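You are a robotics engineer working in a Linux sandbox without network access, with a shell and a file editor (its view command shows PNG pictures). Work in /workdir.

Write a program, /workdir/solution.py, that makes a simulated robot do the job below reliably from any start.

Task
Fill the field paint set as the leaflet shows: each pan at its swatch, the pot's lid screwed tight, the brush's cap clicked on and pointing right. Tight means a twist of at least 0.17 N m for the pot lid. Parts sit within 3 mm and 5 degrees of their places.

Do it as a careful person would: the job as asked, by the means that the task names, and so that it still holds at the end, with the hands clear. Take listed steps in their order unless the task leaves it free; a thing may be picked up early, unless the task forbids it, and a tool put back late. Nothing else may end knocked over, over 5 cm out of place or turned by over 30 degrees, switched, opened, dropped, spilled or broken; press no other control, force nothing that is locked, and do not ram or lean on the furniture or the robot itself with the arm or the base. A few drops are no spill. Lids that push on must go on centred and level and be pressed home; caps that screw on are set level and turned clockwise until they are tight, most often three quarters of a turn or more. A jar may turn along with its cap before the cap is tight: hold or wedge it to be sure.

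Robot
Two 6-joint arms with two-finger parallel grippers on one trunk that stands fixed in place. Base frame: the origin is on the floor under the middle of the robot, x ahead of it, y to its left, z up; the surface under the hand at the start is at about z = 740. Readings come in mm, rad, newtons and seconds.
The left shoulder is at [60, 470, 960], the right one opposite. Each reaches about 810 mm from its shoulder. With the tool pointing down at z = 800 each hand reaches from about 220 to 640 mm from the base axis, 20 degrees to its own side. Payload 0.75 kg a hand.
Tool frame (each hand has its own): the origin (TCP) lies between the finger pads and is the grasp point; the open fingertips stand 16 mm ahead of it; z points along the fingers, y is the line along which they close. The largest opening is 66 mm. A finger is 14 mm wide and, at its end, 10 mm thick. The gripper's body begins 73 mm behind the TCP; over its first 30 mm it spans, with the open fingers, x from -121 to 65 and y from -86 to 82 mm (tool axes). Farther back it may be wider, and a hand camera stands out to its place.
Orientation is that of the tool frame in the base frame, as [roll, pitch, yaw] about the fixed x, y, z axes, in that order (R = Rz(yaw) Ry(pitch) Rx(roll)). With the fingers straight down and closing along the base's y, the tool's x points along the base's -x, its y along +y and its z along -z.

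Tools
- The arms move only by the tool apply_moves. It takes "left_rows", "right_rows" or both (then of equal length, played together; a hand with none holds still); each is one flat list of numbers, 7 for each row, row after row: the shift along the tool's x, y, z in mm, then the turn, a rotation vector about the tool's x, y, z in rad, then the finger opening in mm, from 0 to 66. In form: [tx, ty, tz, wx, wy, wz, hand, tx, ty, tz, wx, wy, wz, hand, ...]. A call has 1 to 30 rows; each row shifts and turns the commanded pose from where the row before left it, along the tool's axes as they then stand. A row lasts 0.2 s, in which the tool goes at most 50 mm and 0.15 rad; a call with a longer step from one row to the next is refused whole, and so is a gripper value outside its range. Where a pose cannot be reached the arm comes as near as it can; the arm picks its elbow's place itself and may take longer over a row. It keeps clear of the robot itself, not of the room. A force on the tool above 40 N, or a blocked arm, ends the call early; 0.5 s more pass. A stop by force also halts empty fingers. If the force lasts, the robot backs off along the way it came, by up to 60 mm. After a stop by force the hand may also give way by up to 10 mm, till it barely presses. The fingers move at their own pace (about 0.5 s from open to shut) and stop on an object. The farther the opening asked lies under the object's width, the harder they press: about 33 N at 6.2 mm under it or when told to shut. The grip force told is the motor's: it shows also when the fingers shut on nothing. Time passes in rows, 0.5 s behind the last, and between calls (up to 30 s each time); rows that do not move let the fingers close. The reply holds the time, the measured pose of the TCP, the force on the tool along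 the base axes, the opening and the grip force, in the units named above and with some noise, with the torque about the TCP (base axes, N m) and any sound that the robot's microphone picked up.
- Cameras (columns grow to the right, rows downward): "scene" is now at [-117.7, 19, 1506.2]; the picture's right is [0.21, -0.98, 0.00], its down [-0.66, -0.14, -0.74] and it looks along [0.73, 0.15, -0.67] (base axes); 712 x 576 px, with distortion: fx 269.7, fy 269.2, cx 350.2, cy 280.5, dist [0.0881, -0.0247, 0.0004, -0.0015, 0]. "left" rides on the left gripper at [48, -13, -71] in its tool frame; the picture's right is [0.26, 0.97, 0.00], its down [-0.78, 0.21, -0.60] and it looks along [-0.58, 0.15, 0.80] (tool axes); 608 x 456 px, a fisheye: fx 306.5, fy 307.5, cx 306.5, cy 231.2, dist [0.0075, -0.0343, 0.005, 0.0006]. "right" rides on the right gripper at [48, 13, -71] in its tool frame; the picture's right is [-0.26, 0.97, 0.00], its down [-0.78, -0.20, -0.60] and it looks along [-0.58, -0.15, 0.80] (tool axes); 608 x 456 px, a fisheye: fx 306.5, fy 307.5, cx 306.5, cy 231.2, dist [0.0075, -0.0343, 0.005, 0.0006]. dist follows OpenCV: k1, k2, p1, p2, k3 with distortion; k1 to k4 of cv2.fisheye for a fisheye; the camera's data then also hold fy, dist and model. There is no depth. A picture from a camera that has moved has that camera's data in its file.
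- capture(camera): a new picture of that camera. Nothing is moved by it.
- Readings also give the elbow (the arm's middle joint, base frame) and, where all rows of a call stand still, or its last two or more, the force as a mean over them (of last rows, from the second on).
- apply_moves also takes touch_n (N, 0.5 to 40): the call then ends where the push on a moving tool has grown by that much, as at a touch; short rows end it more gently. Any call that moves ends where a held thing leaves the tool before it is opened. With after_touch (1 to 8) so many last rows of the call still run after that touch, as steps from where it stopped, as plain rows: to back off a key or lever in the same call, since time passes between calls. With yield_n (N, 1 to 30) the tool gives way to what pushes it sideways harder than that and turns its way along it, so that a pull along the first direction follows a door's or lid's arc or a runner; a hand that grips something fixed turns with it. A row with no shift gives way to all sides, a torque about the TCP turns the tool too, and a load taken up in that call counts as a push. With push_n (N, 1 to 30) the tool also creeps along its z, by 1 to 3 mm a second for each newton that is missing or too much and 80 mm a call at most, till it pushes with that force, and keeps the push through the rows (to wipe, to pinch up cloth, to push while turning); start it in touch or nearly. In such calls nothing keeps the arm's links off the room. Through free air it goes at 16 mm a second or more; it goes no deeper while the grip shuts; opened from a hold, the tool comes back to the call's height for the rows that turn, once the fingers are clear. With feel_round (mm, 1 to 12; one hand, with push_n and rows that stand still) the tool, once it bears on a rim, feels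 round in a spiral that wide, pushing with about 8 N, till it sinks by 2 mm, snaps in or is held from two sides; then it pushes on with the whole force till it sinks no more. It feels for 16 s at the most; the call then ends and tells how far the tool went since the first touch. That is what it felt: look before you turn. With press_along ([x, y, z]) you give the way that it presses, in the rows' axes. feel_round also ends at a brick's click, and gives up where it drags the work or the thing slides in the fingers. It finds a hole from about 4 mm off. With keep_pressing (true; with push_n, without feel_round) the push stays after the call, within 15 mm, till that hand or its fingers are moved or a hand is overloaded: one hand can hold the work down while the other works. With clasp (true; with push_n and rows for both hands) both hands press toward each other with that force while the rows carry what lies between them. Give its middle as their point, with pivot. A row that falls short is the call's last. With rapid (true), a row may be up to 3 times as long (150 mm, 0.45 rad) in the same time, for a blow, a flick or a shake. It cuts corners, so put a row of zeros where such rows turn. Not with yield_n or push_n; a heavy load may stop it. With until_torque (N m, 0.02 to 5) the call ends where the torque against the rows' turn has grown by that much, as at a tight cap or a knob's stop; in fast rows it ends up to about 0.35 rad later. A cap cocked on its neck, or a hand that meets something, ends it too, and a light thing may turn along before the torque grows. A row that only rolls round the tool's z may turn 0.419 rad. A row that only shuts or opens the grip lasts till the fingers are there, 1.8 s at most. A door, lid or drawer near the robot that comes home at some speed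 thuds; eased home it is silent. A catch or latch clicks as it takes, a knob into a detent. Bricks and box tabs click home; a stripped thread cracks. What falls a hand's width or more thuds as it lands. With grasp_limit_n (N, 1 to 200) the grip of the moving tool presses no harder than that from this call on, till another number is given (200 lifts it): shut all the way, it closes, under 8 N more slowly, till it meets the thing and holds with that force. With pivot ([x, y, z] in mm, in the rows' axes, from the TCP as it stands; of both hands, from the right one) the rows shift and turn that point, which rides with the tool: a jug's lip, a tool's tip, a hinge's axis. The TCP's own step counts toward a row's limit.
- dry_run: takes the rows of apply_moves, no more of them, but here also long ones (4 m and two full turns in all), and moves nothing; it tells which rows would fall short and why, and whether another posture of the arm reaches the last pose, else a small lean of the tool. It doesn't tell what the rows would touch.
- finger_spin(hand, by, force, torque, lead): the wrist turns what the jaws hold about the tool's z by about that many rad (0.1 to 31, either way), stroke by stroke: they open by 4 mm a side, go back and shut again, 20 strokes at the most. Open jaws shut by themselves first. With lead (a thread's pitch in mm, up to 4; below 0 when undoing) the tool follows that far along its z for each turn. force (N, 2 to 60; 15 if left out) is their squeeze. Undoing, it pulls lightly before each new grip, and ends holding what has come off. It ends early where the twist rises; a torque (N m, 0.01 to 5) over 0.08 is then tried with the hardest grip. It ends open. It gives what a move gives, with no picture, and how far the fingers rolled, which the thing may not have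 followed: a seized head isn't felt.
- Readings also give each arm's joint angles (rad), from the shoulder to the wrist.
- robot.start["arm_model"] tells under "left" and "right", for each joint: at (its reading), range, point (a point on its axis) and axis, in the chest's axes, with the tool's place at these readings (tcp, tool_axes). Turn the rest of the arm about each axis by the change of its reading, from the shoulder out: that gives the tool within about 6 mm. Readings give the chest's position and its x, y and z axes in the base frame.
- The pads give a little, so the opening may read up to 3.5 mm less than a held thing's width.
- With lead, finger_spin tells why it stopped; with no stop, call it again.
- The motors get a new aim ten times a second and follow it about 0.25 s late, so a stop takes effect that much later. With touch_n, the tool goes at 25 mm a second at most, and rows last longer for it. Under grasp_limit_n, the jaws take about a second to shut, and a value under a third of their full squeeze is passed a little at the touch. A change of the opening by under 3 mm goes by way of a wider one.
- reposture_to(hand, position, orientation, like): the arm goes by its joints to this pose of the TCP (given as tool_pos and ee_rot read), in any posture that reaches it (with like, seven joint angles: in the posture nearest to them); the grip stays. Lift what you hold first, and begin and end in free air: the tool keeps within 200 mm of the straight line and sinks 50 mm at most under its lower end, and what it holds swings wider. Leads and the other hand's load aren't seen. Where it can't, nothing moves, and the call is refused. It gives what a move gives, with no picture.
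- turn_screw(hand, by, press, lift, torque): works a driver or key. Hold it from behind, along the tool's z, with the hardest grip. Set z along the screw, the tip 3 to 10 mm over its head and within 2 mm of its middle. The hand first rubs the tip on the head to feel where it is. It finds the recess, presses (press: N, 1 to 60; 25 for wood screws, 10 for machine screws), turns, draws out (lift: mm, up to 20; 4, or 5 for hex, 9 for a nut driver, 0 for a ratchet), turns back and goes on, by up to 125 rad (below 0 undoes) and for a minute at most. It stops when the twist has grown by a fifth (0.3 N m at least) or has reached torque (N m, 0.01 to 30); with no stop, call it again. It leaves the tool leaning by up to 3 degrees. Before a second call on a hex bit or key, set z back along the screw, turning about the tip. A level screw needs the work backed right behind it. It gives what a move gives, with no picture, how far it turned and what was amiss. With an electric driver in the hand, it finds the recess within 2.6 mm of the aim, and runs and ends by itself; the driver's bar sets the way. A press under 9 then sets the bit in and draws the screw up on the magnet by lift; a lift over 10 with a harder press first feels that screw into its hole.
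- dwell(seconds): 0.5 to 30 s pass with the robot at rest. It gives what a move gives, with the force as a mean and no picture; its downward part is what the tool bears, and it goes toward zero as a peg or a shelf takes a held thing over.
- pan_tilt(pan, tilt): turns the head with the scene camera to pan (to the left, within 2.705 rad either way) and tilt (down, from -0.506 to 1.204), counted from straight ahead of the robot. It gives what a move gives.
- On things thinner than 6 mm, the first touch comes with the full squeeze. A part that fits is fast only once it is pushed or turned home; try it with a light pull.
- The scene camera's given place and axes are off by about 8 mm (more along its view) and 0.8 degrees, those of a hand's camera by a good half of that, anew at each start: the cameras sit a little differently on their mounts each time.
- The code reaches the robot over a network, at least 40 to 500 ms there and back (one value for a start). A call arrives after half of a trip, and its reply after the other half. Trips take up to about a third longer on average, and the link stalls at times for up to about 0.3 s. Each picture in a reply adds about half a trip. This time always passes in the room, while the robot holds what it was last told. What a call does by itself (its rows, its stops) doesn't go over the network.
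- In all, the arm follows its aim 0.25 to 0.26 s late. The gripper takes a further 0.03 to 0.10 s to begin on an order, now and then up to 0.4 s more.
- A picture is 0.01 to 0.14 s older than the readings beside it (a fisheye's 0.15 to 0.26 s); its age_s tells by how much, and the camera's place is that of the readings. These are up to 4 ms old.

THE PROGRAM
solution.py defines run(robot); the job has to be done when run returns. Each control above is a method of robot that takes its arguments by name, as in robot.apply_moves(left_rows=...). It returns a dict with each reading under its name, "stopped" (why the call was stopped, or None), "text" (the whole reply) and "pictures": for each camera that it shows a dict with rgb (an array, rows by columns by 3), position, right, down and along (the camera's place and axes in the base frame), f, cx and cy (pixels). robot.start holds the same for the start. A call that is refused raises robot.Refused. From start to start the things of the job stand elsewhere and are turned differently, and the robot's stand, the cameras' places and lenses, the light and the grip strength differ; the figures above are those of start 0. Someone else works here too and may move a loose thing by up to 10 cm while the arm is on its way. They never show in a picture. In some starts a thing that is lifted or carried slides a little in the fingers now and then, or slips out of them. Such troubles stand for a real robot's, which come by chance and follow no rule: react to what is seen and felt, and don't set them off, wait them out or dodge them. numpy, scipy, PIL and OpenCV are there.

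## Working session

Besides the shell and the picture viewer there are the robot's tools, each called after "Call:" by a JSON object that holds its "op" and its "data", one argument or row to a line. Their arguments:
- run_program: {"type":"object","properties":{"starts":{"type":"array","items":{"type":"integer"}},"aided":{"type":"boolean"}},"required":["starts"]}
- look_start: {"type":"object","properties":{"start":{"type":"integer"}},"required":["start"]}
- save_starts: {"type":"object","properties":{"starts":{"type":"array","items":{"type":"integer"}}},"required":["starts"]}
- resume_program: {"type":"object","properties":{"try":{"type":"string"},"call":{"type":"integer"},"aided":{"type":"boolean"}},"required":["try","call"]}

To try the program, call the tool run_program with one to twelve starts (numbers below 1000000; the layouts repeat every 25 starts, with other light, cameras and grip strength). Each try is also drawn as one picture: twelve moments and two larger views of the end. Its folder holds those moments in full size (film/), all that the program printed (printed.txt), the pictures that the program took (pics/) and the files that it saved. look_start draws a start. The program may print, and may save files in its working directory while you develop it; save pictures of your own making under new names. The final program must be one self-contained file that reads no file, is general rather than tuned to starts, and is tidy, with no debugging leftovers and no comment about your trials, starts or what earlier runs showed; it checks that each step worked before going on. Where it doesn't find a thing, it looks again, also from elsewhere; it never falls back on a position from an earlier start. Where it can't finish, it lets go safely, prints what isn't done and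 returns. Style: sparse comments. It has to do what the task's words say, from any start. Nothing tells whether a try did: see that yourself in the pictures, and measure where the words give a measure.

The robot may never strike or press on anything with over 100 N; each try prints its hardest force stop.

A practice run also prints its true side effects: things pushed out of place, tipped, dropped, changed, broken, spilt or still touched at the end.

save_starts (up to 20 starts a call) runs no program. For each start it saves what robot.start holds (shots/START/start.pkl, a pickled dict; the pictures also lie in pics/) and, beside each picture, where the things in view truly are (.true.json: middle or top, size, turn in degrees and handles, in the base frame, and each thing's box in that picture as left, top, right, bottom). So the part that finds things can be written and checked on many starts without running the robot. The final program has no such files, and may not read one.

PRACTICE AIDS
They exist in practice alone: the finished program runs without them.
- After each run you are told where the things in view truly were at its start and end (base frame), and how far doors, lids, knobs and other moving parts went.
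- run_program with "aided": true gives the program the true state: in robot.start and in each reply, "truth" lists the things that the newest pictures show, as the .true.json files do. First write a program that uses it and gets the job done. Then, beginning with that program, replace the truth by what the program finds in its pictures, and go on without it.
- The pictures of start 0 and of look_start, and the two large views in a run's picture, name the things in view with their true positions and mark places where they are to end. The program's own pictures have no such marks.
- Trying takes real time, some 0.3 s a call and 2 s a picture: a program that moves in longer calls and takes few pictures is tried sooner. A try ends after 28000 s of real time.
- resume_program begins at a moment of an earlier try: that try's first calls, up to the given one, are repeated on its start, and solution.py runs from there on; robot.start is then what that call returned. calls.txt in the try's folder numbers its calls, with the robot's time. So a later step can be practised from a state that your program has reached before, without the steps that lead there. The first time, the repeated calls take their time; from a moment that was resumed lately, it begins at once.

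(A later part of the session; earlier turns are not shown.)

```bash
cd /workdir/dev; wc -l src/*; cat src/g_job.py
```

```text
    97 src/a_geometry.py
   201 src/b_view.py
   270 src/c_arm.py
   159 src/d_base.py
   530 src/e_things.py
   169 src/f_scene.py
   676 src/g_job.py
  2102 total


# ---------------------------------------------------------------- the job

SPOTS = grid_of(x=range(240, 661, 30), y=range(-420, 481, 30), z=[MAT_Z + 10])[:, :3]
MIDDLE = np.array([400.0, 0, MAT_Z])
# Swing, lean and roll in degrees, and distance, of the views from which an arm is calibrated.
SURVEY = [(0, 0, 0, 260), (50, 10, 10, 210), (-50, 15, -10, 210), (0, 25, 0, 170), (20, -5, -15, 190)]
INSET = 2.2
SQUEEZE = 14.0
TIGHT = 0.21
SIDE_GRIP = frame((14, 0, -6), pointing(0, np.pi / 2))
STANDOFF = frame((0, 0, -100))


class Job:
    def __init__(self, robot):
        self.arms = [Arm(robot, side) for side in ('left', 'right')]
        self.scene = Scene(self.arms)
        self.sightings, self.searches = [], -1

    # moving

    def move(self, arm, *poses, **options):
        arm.go(*poses, **options)
        if arm.stopped:
            raise Trouble(f'the {arm.side} arm was stopped: {arm.stopped}')
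        if arm.load and not arm.holding:
            raise Trouble(f'the {arm.load.name} slipped from the hand')

    def way_to(self, arm, goal):
        """Up, across at the least height at which hand and load are clear, and down."""
        start, best = arm.pose, (-np.inf, [])
        for height in max(start[2, 3], goal[2, 3]) + np.arange(0, 121, 15):
            up, over = (raised(pose, height - pose[2, 3]) for pose in (start, goal))
            q = arm.postures(up)[0] if height > start[2, 3] + 1 else arm.q + arm.offset
            if np.isnan(q).any() or not arm.reaches(over):
                continue
            hands = arm.chain.pose(arm.path(q, over, 12))
            points = [hand_points(hands, max(arm.width, arm.opening))]
            if arm.load:
                points.append(np.array([carry(hand @ arm.load.held, arm.load.hull) for hand in hands]))
            clear = min(12, self.scene.clearances(np.hstack(points).reshape(-1, 3)).min())
            if clear > best[0] + 1:
                best = clear, [pose for pose, end in ((up, start), (over, goal)) if pose[2, 3] > end[2, 3] + 4]
            if clear == 12:
                break
        return best[1] + [goal]

    def travel(self, arm, goal, alone=True):
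        if alone:
            self.park(self.other(arm))
        self.move(arm, *self.way_to(arm, goal), pace=24 if arm.load else 36, rest=2)

    def other(self, arm):
        return self.arms[arm is self.arms[0]]

    def park(self, arm):
        if not alike(arm.pose, arm.home, 40, 0.3):
            self.move(arm, *self.way_to(arm, arm.home), rest=0)

    def aim(self, arm, pose, sideways, upward=3.0):
        """Comes down to a pose, and again if it is missed by more than is allowed."""
        for attempt in range(5):
            self.move(arm, *[raised(pose, 6)] * (attempt > 0), pose, pace=8)
            miss = (arm.pose[:3, 3] - pose[:3, 3]) / (1 + 0.1 * attempt)
            say('    aim', arm.pose[:3, 3] - pose[:3, 3], rotvec(arm.pose @ inv(pose)) / DEG)  #dev
            if norm(miss[:2]) < sideways and abs(miss[2]) < upward:
                break

    # looking

    def look(self, arm):
        view = arm.look()
        if arm.load:
            self.see_load(view)
        return view

    def lookouts(self, arms, near, earlier=()):
        """Views of the table, outward from a point, till all of it has been shown."""
        self.searches += 1
        swing, spots, last = (0, 40 * DEG, -40 * DEG)[self.searches % 3], SPOTS, None
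        for view in earlier:
            spots = spots[~view.shows(spots)]
        while len(spots):
            gain = (norm(spots[:, None] - spots, axis=2) < 100).sum(1)
            worth = np.array([np.log(gain) - norm(spots - near, axis=1) / 150 + 0.7 * (arm is last)
                              - np.maximum(0, -spots[:, 1] * arm.outward / 40) for arm in arms])
            which, best = np.unravel_index(worth.argmax(), worth.shape)
            if gain.max() < 5:
                return
            last, spot = arms[which], spots[best]
            spots = spots[norm(spots - spot, axis=1) > 45]
            pose = last.viewpoint(spot, 230, swing)
            if pose is not None:
                self.travel(last, pose)
                view = self.look(last)
                spots = spots[~view.shows(spots)] if len(spots) else spots
                yield view

    def calibrate(self, arm, album):
        """Learns how the arm and its camera truly stand from several views of the base, which go into the album."""
        views = []
        for swing, lean, roll, distance in SURVEY:
            point = self.scene.base[:3, 3] + (0, 20 * arm.outward, 0)
            pose = arm.viewpoint(point, distance, swing * arm.outward * DEG, lean * DEG, roll * arm.outward * DEG)
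            if pose is not None:
                self.travel(arm, pose)
                views.append(arm.look())
        if len(views) < 3:
            return False
        album += views
        arm.find_fingers(views)
        fits = [(view, find_base(view, self.scene.base)) for view in (arm.view(v.picture, v.q, v.width) for v in views)]
        fresh = [(arm, view.q, inv(view.pose) @ fit.pose) for view, fit in fits if fit]
        self.sightings += fresh
        if len(fresh) < 3:
            return False
        calibrate(self.arms, self.sightings)
        say('calib', len(fresh), arm.offset / DEG)  #dev
        self.scene.base = arm.chain.pose(fresh[-1][1] + arm.offset) @ arm.mount @ fresh[-1][2]
        return True

    def set_up(self):
        scene, views = self.scene, []
        for arm in self.arms:
            for _ in range(3):
                if scene.base is None:
                    self.seek_base([arm])
                if self.calibrate(arm, views):
                    break
                scene.base = None
            else:
                raise Trouble(f'the {arm.side} arm could not be calibrated')
        views = [view.arm.view(view.picture, view.q, view.width) for view in views]
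        for view in chain(views, self.lookouts(self.arms, MIDDLE, views)):
            self.notice(view, [thing for thing in scene.things if thing.seen_from > 220])
            say('missing', [t.name for t in scene.things if t.pose is None])  #dev
            if all(thing.pose is not None for thing in scene.things):
                break
        scene.note_furniture()

    def see_base(self, view):
        scene = self.scene
        guess = None if scene.base is None else flat(*scene.base[:2, 3], BASE_Z, yaw_of(scene.base))
        fit = find_base(view, guess, [thing for thing in scene.standing() if thing.placed])
        if fit:
            say('    base', fit.pose[:3, 3], yaw_of(fit.pose) / DEG, tilt_of(fit.pose) / DEG, float(fit.share), fit.support)  #dev
            scene.move_base(fit.pose)
        return fit is not None

    def seek_base(self, arms):
        near = MIDDLE if self.scene.base is None else self.scene.base[:3, 3]
        if not any(self.see_base(view) for view in self.lookouts(arms, near)):
            raise Trouble('the base was not found')

    def notice(self, view, things):
        """Looks for loose things; a nearer sighting, or one elsewhere, replaces the last."""
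        scene = self.scene
        for thing in sorted(things, key=lambda thing: thing is scene.eraser):
            fit = None if thing.placed else thing.find(view, scene.base)
            if fit and not scene.covered(thing, fit.pose):
                if norm(view.eye - fit.pose[:3, 3]) < thing.seen_from or apart(fit.pose, thing.pose) > 25:
                    thing.update(fit.pose, view)
        if scene.eraser in scene.standing() and scene.covered(scene.eraser, scene.eraser.pose):
            scene.eraser.lose()

    def spot(self, view, thing):
        """Finds a thing where it was, or else anywhere in the picture."""
        fit = thing.settle(view, thing.pose, self.scene.base, thing.pose[2, 3] - thing.size[2] / 2)
        say('    spot', thing.name, fit.pose[:3, 3], yaw_of(fit.pose) / DEG, tilt_of(fit.pose) / DEG, float(fit.share), float(fit.seen))  #dev
        if thing.accepts(view, fit) or fit.share > 0.85 and fit.seen > 0.7 and alike(fit.pose, thing.pose, 8, np.pi):
            thing.update(fit.pose, view)
        else:
            thing.lose()
            self.notice(view, [thing])

    def seek(self, thing):
        say('  seek', thing.name)  #dev
        for view in self.lookouts(self.arms, MIDDLE if thing.last_seen is None else thing.last_seen):
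            self.see_base(view)
            self.notice(view, [thing])
            if thing.pose is not None:
                return
        raise Trouble(f'the {thing.name} was not found')

    def see_load(self, view, *guesses):
        """Finds how the hand holds its load, and blanks the load out of the view."""
        thing = view.arm.load
        fit = max((thing.fit_in_hand(view, held) for held in guesses or [thing.held]), key=lambda fit: fit.quality)
        step = inv(view.hand) @ fit.pose @ inv(thing.held)  #dev
        say('    held', step[:3, 3], rotvec(step) / DEG, float(fit.share), float(fit.seen), view.call)  #dev
        note('held', name=thing.name, pose=fit.pose, prior=view.hand @ thing.held)  #dev
        if fit.share < 0.55:
            raise Trouble(f'the {thing.name} was not made out in the hand')
        thing.held = inv(view.hand) @ fit.pose
        view.free = view.without([carry(fit.pose, thing.solid)], 4)

    def sits(self, view, thing):
        """Whether the picture shows the thing in its place."""
        seat = self.scene.base @ thing.seat
        fit = max((thing.fit(view, seat @ outcome, thing.leeway, (5, 4, 3, 2, 2)) for outcome in thing.outcomes()), key=lambda fit: fit.quality)
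        off = inv(seat) @ fit.pose
        say('  sits', thing.name, off[:3, 3], rotvec(off) / DEG, float(fit.share), float(fit.seen), view.call)  #dev
        note('sits', name=thing.name, pose=fit.pose, prior=seat)  #dev
        thing.pose, thing.last_seen = fit.pose, fit.pose[:3, 3]
        thing.placed = fit.share > thing.clarity and fit.seen > 0.4 and thing.fits_in(off)
        return thing.placed

    # handling

    def hover_over(self, thing):
        """Brings a hand over a thing, till a look from there changes nothing in the plan."""
        scene, looked = self.scene, None
        for _ in range(6):
            if thing.pose is None:
                self.seek(thing)
            if thing is scene.cap and not thing.mouth_seen:
                self.find_mouth()
            cost, arm, grip, rest = scene.plan(thing)
            if cost > HOPELESS:
                thing.lose()
                raise Trouble(f'no way was found to bring the {thing.name} to its place')
            say('  plan', thing.name, arm.side, cost, 'lean', slant(grip) / DEG, 'skew', thing.skew(grip), rest if rest is None else rest[:2, 3])  #dev
            hover = raised(thing.pose @ grip, HOVER)
            if arm is looked and alike(arm.pose, hover, 14, 0.17):
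                return arm, grip, rest
            arm.opening = OPEN
            self.travel(arm, hover)
            view = arm.look()
            if on_base(scene.base, thing.pose):
                self.see_base(view)
            self.spot(view, thing)
            self.notice(view, [other for other in scene.pans if other is not thing])
            looked = None if thing.pose is None else arm
        raise Trouble(f'the {thing.name} was not seen at rest')

    def take(self, arm, thing, grip):
        goal, width = thing.pose @ grip, thing.widths(grip)
        arm.opening = min(OPEN, thing.spans(grip) + PLAY)
        self.move(arm, raised(goal, thing.size[2] - thing.bite + 8), pace=14, rest=0)
        self.move(arm, goal, pace=6, touching=True)
        if arm.pose[2, 3] < goal[2, 3] + 5 and (apart(arm.pose, goal) > 2 or abs(arm.pose[2, 3] - goal[2, 3]) > 1.3):
            self.move(arm, raised(goal, 6), pace=8, rest=0)
            self.aim(arm, goal, 2, 1.3)
        say('    at grip', (inv(goal) @ arm.pose)[:3, 3], arm.pose[2, 3] - goal[2, 3], arm.force)  #dev
        if arm.pose[2, 3] > goal[2, 3] + 3:
            raise Trouble(f'the fingers did not get down beside the {thing.name}')
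        arm.grip(width - SQUEEZE)
        say('    width', arm.width, float(width))  #dev
        if not width - thing.give < arm.width < thing.spans(grip) + 2:
            raise Trouble(f'the fingers did not close on the {thing.name}')
        found = inv(arm.pose) @ thing.pose
        arm.load, thing.held, thing.placed = thing, thing.squared(found), False
        self.move(arm, raised(arm.pose, 25), pace=12, rest=2)
        self.see_load(arm.look(), thing.held, *[found] * int(thing.skew(grip) > 0.1))

    def release(self, arm):
        """Opens the fingers a little, lifts them clear and opens them wide."""
        thing, arm.load = arm.load, None
        opening = thing.widths(inv(thing.held)) + thing.let_go
        thing.pose, thing.held = arm.pose @ thing.held, None
        arm.grip(max(opening, arm.width + thing.let_go))
        self.move(arm, raised(arm.pose, thing.size[2] - thing.bite + 8), pace=10, rest=0)
        arm.opening = OPEN
        self.move(arm, raised(arm.pose, 20), rest=2)

    def set_down(self, arm, rest=None):
        thing = arm.load
        grip = inv(thing.held)
        if rest is None or self.scene.taking(arm, thing, rest, grip[None])[0] > 30:
            rest = min((self.scene.stopover(thing, arm, grip[None], np.zeros(1), second) for second in self.arms), key=lambda o: o[0])[2]
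        if rest is None:
            rest = thing.pose
        say('  set down', thing.name, rest[:3, 3], yaw_of(rest) / DEG)  #dev
        self.travel(arm, raised(rest @ grip, HOVER))
        self.move(arm, raised(rest @ grip, 3), pace=10)
        self.move(arm, raised(rest @ grip, -0.5), pace=3, touching=True)
        self.release(arm)
        thing.pose = rest
        self.spot(arm.look(), thing)

    def line_up(self, arm):
        """Brings the load over its place, till a look from there changes nothing. Gives its way in, or None."""
        scene, thing, looked = self.scene, arm.load, False
        for _ in range(5):
            costs, choices = scene.seating(arm, thing, inv(thing.held)[None], from_here=True)
            if costs[0] > HOPELESS / 2:
                break
            thing.turned, way = choices[0]
            hover = self.hand_for(thing, thing.waiting(way))
            if looked and alike(arm.pose, hover, 10, 0.15):
                return way
            self.travel(arm, hover)
            looked = self.see_base(self.look(arm))
            if not looked:
                self.seek_base([arm])
        return None

    def hand_for(self, thing, pose):
        """The hand's pose that gives its load this pose in the base."""
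        return self.scene.base @ pose @ thing.turned @ inv(thing.held)

    def load_pose(self, arm):
        return inv(self.scene.base) @ arm.pose @ arm.load.held @ inv(arm.load.turned)
< truncated lines 315-379 >
...rm, self.hand_for(cap, raised(entry, 8)), 1.2)
        self.move(arm, self.hand_for(cap, raised(entry, -0.5)), pace=3, touching=True)
        say('    entry', self.load_pose(arm)[:3, 3] - entry[:3, 3], arm.force, self.tru(arm, 'brush', 'base'))  #dev
        self.move(arm, self.hand_for(cap, cap.arrival(way)), pace=3, touching=True)
        say('    slid', self.load_pose(arm)[:3, 3] - cap.arrival(way)[:3, 3], arm.force, self.tru(arm, 'brush', 'base'))  #dev
        self.release(arm)
        cap.placed = True

    def tru(self, arm, *names):  #dev
        T = arm.reply.get('truth') or []; T = T['things'] if isinstance(T, dict) else T  #dev
        return ' | '.join(f"{t['name'].split()[-1]} {t['centre']} y{t['yaw']:.0f} t{t['tilt']}" for t in T if any(n in t['name'] for n in names))  #dev

    def inspect(self, arm, thing):
        """Looks from where the hand is for the base, and for the thing in its place."""
        view = arm.look()
        view.free, free = view.without([carry(thing.pose, thing.solid)], 4), view.free
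        found = self.see_base(view)
        view.free = free
        return self.sits(view, thing) and found

    def over_lid(self, arm):
        """Looks at the lid from above with the wrist wound back. Gives the pose that grips it."""
        lid = self.scene.lid

        def grip():
            return arm.wound_back(flat(*lid.pose[:3, 3]) @ lid.grip(0))

        arm.opening = OPEN
        for _ in range(3):
            self.travel(arm, raised(grip(), 30))
            if self.inspect(arm, lid) and apart(arm.pose, grip()) < 10:
                return grip()
        raise Trouble('the lid was not seen on the pot')

    def heard(self, arm):  #dev
        return arm.reply.get('heard', '')  #dev

    def run_down(self):
        """Turns the lid down its thread stroke by stroke, pressing the pot lightly into its hollow."""
        scene, lid = self.scene, self.scene.lid
        arm = min(self.arms, key=lambda arm: scene.seating(arm, lid, lid.grip(0)[None])[0][0])
        met = False
        for _ in range(5):
            grip = self.over_lid(arm)
            height = carry(inv(scene.base @ lid.seat), lid.pose[:3, 3])[2]
            say('   height', height)  #dev
            if height < 0.7 + met:
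                lid.fast = True
                return
            arm.opening = lid.size[0] + PLAY
            self.move(arm, raised(grip, 12), pace=12, rest=0)
            self.aim(arm, grip, 1.2, 1.3)
            arm.grip(lid.size[0] - SQUEEZE)
            if not arm.holding:
                raise Trouble('the fingers did not close on the lid')
            arm.roll(0, 1, rest=4, push_n=10, keep_pressing=True)
            arm.roll(2 * WRIST_TURN, 0.2, until_torque=0.1, push_n=10)
            say('    twist', arm.force, arm.moment, self.tru(arm, 'pot'))  #dev
            met = bool(arm.stopped)
            if met and 'torque' not in arm.stopped:
                raise Trouble(f'the {arm.side} arm was stopped: {arm.stopped}')
            self.move(arm, arm.pose, touching=True)
            arm.grip(lid.size[0] + PLAY)
            self.move(arm, raised(arm.pose, 20), pace=10, rest=0)

    def meeting(self, arm, holder):
        """The pose, aslant, in which one hand can hold the pot's side while the other turns the lid."""
        poses = np.array([frame((x, y, z), turn(UP * (aside - 90 * holder.outward) * DEG) @ turn((0, 45 * DEG, 0)))
                          for x, y, z, aside in product((350, 410, 470), range(-80, 81, 40), (830, 860), (-15, 0, 15))])
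        costs = sum(self.scene.effort(who, poses @ grip, OPEN)
                    for who, grip in ((holder, SIDE_GRIP), (holder, SIDE_GRIP @ STANDOFF), (arm, arm.load.grip(0))))
        say('  meeting', poses[costs.argmin()][:3, 3], costs.min())  #dev
        return poses[costs.argmin()]

    def tighten(self, arm):
        """The other hand holds the pot's body while this one twists the lid tight."""
        pot, holder = arm.load, self.other(arm)
        meeting = self.meeting(arm, holder)
        starts = np.array([meeting @ flat(0, 0, 0, heading * DEG) @ pot.grip(0) for heading in (120, 90, 60, 30)])
        self.travel(arm, starts[np.nanargmax(arm.room_to_roll(starts))])
        self.look(arm)
        grip = frame((arm.pose @ pot.held)[:3, 3], meeting[:3, :3]) @ SIDE_GRIP
        holder.opening = OPEN
        self.travel(holder, grip @ STANDOFF, alone=False)
        try:
            self.move(holder, grip @ frame((0, 0, -42)), pace=16, rest=0)
            self.move(holder, grip, pace=8)
            holder.grip(pot.size[0] - SQUEEZE)
            say('    holder', (inv(grip) @ holder.pose)[:3, 3], holder.width, holder.force, self.tru(holder, 'pot'))  #dev
            if not pot.size[0] - Pot.give < holder.width < pot.size[0] + 1:
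                raise Trouble('the fingers did not close on the pot')
            twists = [0.0, 0.0]
            while len(twists) < 16 and not pot.fast:
                arm.roll(0.14, 0.08, rest=2)
                twists.append(-arm.pose[:3, 2] @ arm.moment)
                say('    wring', twists[-1], arm.reply[arm.side + '_gripper_force'], arm.reply[holder.side + '_gripper_force'], arm.reply[holder.side + '_gripper_width'], self.tru(arm, 'pot'), self.heard(arm))  #dev
                if arm.stopped:
                    raise Trouble(f'the {arm.side} arm was stopped: {arm.stopped}')
                pot.fast = np.mean(twists[-3:]) > TIGHT
        finally:
            holder.grip(OPEN)
            holder.go(grip @ STANDOFF, pace=16)

    def hold_base(self, arm):
        """Presses the base onto the mat with shut fingers, behind the groove's closed end."""
        scene = self.scene
        holds = np.array([frame((x, GROOVE_Y + 2, 0), pointing(heading, lean))
                          for x, heading, lean in product((-98, -80), np.arange(16) * np.pi / 8, (0, 10 * DEG))])
        crowding = np.exp((hand_points(holds, 0)[..., 0].max(1) + 25) / 8)
        hold = scene.base @ holds[(scene.effort(arm, raised(scene.base, 12) @ holds, 0) + crowding).argmin()]
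        arm.opening = 0.0
        self.travel(arm, raised(hold, 30))
        self.move(arm, raised(hold, 4), pace=8, rest=0)
        self.move(arm, raised(hold, -9), pace=3, touching=True)
        say('    hold', carry(inv(scene.base), arm.pose[:3, 3]), arm.force, self.tru(arm, 'base'))  #dev
        if abs(self.headroom(arm.pose, 0)) > 4:
            raise Trouble('the base could not be held')

    def click_on(self):
        """One hand holds the base while the other pushes the cap along the groove till it snaps."""
        scene, cap = self.scene, self.scene.cap

        def behind(x, y=0.0, z=0.0):
            """Shut fingers just above the base and behind the cap, when that is x from its place."""
            return scene.base @ cap.seat @ frame((cap.size[0] / 2 + 7 + x, y, z + 1), pointing(np.pi, 10 * DEG))

        arm = min(self.arms, key=lambda arm: scene.effort(arm, np.array([behind(40, 0, 20), behind(-15, 0, 20)]), 0).sum())
        holder = self.other(arm)
        self.hold_base(holder)
        arm.opening = OPEN
        self.travel(arm, behind(-10, 0, 60), alone=False)
        self.inspect(arm, cap)
        if not cap.placed:
            raise Trouble('the cap was not seen in the groove')
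        gap = carry(inv(scene.base @ cap.seat), cap.pose[:3, 3])[0]
        arm.opening = 0.0
        self.move(arm, behind(gap + 9, 0, 40), behind(gap + 9, 0, 15), pace=10, rest=0)
        self.aim(arm, behind(gap + 9), 1.5, 1.0)
        trim, arm.sounds = np.zeros(2), ''
        for x in [x for x in (16, 8) if x < gap + 9] + list(range(3, -24, -2)):
            self.move(arm, behind(x, *trim), pace=3, touching=True)
            off = (arm.pose - behind(0))[:3, 3] @ scene.base[:3, :3]
            say('    push', x, off, trim, arm.force @ scene.base[:3, :3], self.tru(arm, 'brush', 'base'), arm.sounds)  #dev
            trim = np.clip(trim - 0.6 * off[1:], -6, 6)
            if 'snap' in arm.sounds or norm(arm.force) > 31:
                break
        self.move(arm, behind(off[0] + 12), behind(off[0] + 20, 0, 35), pace=8, rest=0)
        cap.fast = 'snap' in arm.sounds
        self.move(holder, raised(holder.pose, 30), pace=10)
        arm.opening = holder.opening = OPEN
        if not cap.fast:
            raise Trouble('the cap did not snap on')

    def look_closely(self, point, angles):
        """A near view of a point, by the arm and from the heading and lean that come easiest."""
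        options = []
        for arm in self.arms:
            poses = np.array([arm.facing(point, distance, pointing(*angle)) for angle, distance in product(angles, (135, 150))])
            costs = self.scene.effort(arm, poses, OPEN) + arm.detour(poses) + [0, 0.5] * len(angles)
            options.append((costs.min(), arm, poses[costs.argmin()]))
        cost, arm, pose = min(options, key=lambda option: option[0])
        if cost > HOPELESS:
            raise Trouble(f'no hand can look closely at {point.round()}')
        arm.opening = OPEN
        self.travel(arm, pose)
        return arm.look()

    def find_mouth(self):
        """Looks at the cap along its length to tell its mouth from its shut end."""
        cap = self.scene.cap
        for _ in range(3):
            if cap.pose is None:
                self.seek(cap)
            headings = [yaw_of(cap.pose) + end + aside for end, aside in product((0, np.pi), (0, -0.3, 0.3))]
            view = self.look_closely(cap.pose[:3, 3], [(heading, 30 * DEG) for heading in headings])
            self.spot(view, cap)
            toward = None if cap.pose is None else unit(carry(inv(cap.pose), view.eye))[0]
            if toward is not None and abs(toward) > 0.5:
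                if cap.shows_mouth(view, np.sign(toward)) == (toward > 0):
                    cap.pose = cap.pose @ flat(0, 0, 0, np.pi)
                cap.mouth_seen = True
                return
        raise Trouble("the cap's mouth was not made out")

    def bring(self, thing):
        """One go at a thing: it ends in its place, or lies where it is easier to take."""
        scene = self.scene
        arm, grip, rest = self.hover_over(thing)
        self.take(arm, thing, grip)
        if isinstance(thing, ShutPot) and not thing.fast:
            self.tighten(arm)
        put = {scene.lid: self.cover, scene.brush: self.lay, scene.cap: self.slide_on}.get(thing, self.insert)
        for _ in range(3 * (rest is None)):
            way = self.line_up(arm)
            if way is None:
                thing.misses[arm.side] += 1
                break
            put(arm, way)
            if not arm.load:
                if not thing.placed:
                    self.inspect(arm, thing)
                return
        self.set_down(arm, rest)

    def recover(self):
        """Frees both hands and lifts them clear."""
        for arm in self.arms:
            thing = arm.load
            if thing and arm.holding:
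                try:
                    self.move(arm, raised(arm.pose, 20), pace=10)
                    self.set_down(arm)
                except Trouble as trouble:
                    say('  recover', trouble)  #dev
            if arm.load:
                thing.last_seen, arm.load = arm.pose[:3, 3], None
                thing.lose()
            if arm.pose[2, 3] < BASE_Z + 50:
                arm.grip(arm.width + 6)
                arm.go(raised(arm.pose, 35), pace=12)
            arm.opening = OPEN

    def place(self, thing):
        fasten = {self.scene.lid: self.run_down, self.scene.cap: self.click_on}.get(thing)
        for _ in range(8):
            if thing.done:
                break
            say('==', thing.name)  #dev
            try:
                if thing.placed and fasten:
                    fasten()
                else:
                    self.bring(thing)
            except Trouble as trouble:
                say('  TROUBLE', trouble)  #dev
                thing.trouble = trouble
                self.recover()
        return thing.done

    def fill(self):
        """Puts in, in the leaflet's order, whatever is not yet in."""
        scene = self.scene
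        for thing in scene.pans + [scene.eraser, scene.plate]:
            self.place(thing)
        if self.place(scene.pot) and scene.lid in scene.things and self.place(scene.lid):
            scene.pot = scene.join(scene.pot, ShutPot())
            self.place(scene.pot)
        if self.place(scene.brush) and scene.cap in scene.things and self.place(scene.cap):
            scene.brush = scene.join(scene.brush, CappedBrush())

    def check(self):
        """Looks the set over from near by; what is not seen in its place from any of three sides counts as out."""
        scene = self.scene
        doubtful = [thing for thing in scene.things if thing.placed]
        while doubtful:
            thing = doubtful[0]
            for heading in (0, 55, -55):
                group = [other.pose[:3, 3] for other in doubtful if apart(other.pose, thing.pose) < (10 if heading else 75)]
                angles = [((heading + aside) * DEG, lean * DEG) for aside, lean in product((0, 20, -20), (0, 12, 24, 36))]
                view = self.look_closely(np.mean(group, 0), angles)
                if self.see_base(view):
                    doubtful = [other for other in doubtful if not self.confirms(view, other)]
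                else:
                    self.seek_base([view.arm])
                if thing not in doubtful:
                    break
            else:
                thing.placed = False
                doubtful.remove(thing)

    def confirms(self, view, thing):
        free, pose = view.free, thing.pose
        if norm(view.eye - pose[:3, 3]) > 168:
            return False
        tall = [other for other in self.scene.standing(thing) if other.size[2] > 20 and apart(other.pose, pose) > 10]
        view.free = view.without([carry(other.pose, other.solid) for other in tall])
        sits = self.sits(view, thing)
        view.free, thing.placed, thing.pose = free, True, thing.pose if sits else pose
        return sits

    def withdraw(self):
        self.recover()
        for arm in self.arms:
            try:
                self.park(arm)
            except Trouble as trouble:
                print(trouble)


def run(robot):
    job = Job(robot)
    try:
        job.set_up()
        for _ in range(3):
            job.fill()
            if any(thing.placed for thing in job.scene.things):
                job.check()
            if all(thing.done for thing in job.scene.things):
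                break
    except Trouble as trouble:
        print(trouble)
    job.withdraw()
    undone = [thing for thing in job.scene.things if not thing.done]
    for thing in undone:
        print(f'Not done: the {thing.name} is not {thing.fastening if thing.placed else "in its place"}.', thing.trouble or '')
    if not undone:
        print('The paint set is filled.')
```

```bash
cd /workdir/dev; sed -n 310,385p src/g_job.py
```

```text
    def insert(self, arm, way):
        """Dips a corner of the load into its hollow, slides that against the walls and lets go."""
        thing = arm.load
        self.aim(arm, self.hand_for(thing, thing.tipped(way, INSET, -2)), 1.5)
        home, inward = carry(thing.tipped(way, 0, DEPTH), thing.corner(way)), np.r_[way, -1]

        def dip(pose, beyond, pace):
            """Presses on beyond a pose. Gives what the corner then lacks toward the two walls and the floor."""
            hand = self.hand_for(thing, pose)
            hand = raised(hand, max(0, 1 - self.headroom(hand, arm.width)))
            self.move(arm, shifted(hand, self.scene.base[:3, :3] @ (beyond * inward)), pace=pace, touching=True)
            say('    dip', (home - carry(self.load_pose(arm), thing.corner(way))) * inward, arm.force, self.headroom(arm.pose, arm.width))  #dev
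            return (home - carry(self.load_pose(arm), thing.corner(way))) * inward

        for press in (0, 2):
            if dip(thing.tipped(way, INSET, 3.5), UP * press, 3)[2] < 2.6:
                break
        beyond = np.array([1.2, 1.2, 2.3 + press / 2])
        for _ in range(3):
            lack = dip(thing.tipped(way, 0, DEPTH), beyond, 1.5)
            more = np.clip(lack + (0.4, 0.4, -1.2), 0, 1.5)
            if more.max() < 0.3:
                break
            beyond += more
        if lack[2] > 2.8:
            self.move(arm, raised(arm.pose, 15), pace=10)
        else:
            self.release(arm)

    def lay(self, arm, way):
        """Lets the brush roll into its groove from just above it."""
        thing = arm.load
        hand = self.hand_for(thing, thing.arrival(way))
        lowest = self.headroom(hand, arm.width)
        self.aim(arm, raised(hand, 3 - lowest), 1.2)
        self.move(arm, raised(hand, 0.5 - lowest), pace=2, touching=True)
        say('    lay', self.load_pose(arm)[:3, 3], rotvec(self.load_pose(arm)) / DEG)  #dev
        self.release(arm)

    def cover(self, arm, way):
        """Sets the lid level on the pot's neck; where it bears on the rim it is drawn to the middle."""
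        lid = arm.load
        on_neck = lid.arrival(way)
        self.aim(arm, self.hand_for(lid, raised(on_neck, 7)), 1.0, 2.0)
        shift = np.array([0, 0, 0.5])
        for _ in range(4):
            self.move(arm, self.hand_for(lid, shifted(on_neck, shift)), pace=2, touching=True)
            miss = self.load_pose(arm)[:3, 3] - on_neck[:3, 3]
            say('    cover', miss, arm.force, self.tru(arm, 'pot'))  #dev
            if miss[2] < 2.3:
                self.release(arm)
                return
            shift[:2] -= 1.5 * unit(miss[:2])
        self.move(arm, raised(arm.pose, 15), pace=10)

    def slide_on(self, arm, way):
        """Lowers the cap's mouth into the groove ahead of the bristles and slides it over them."""
        cap = arm.load
        entry = cap.entry()
        self.aim(arm, self.hand_for(cap, raised(entry, 8)), 1.2)
        self.move(arm, self.hand_for(cap, raised(entry, -0.5)), pace=3, touching=True)
        say('    entry', self.load_pose(arm)[:3, 3] - entry[:3, 3], arm.force, self.tru(arm, 'brush', 'base'))  #dev
        self.move(arm, self.hand_for(cap, cap.arrival(way)), pace=3, touching=True)
        say('    slid', self.load_pose(arm)[:3, 3] - cap.arrival(way)[:3, 3], arm.force, self.tru(arm, 'brush', 'base'))  #dev
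        self.release(arm)
        cap.placed = True

    def tru(self, arm, *names):  #dev
        T = arm.reply.get('truth') or []; T = T['things'] if isinstance(T, dict) else T  #dev
        return ' | '.join(f"{t['name'].split()[-1]} {t['centre']} y{t['yaw']:.0f} t{t['tilt']}" for t in T if any(n in t['name'] for n in names))  #dev

    def inspect(self, arm, thing):
        """Looks from where the hand is for the base, and for the thing in its place."""
        view = arm.look()
        view.free, free = view.without([carry(thing.pose, thing.solid)], 4), view.free
```

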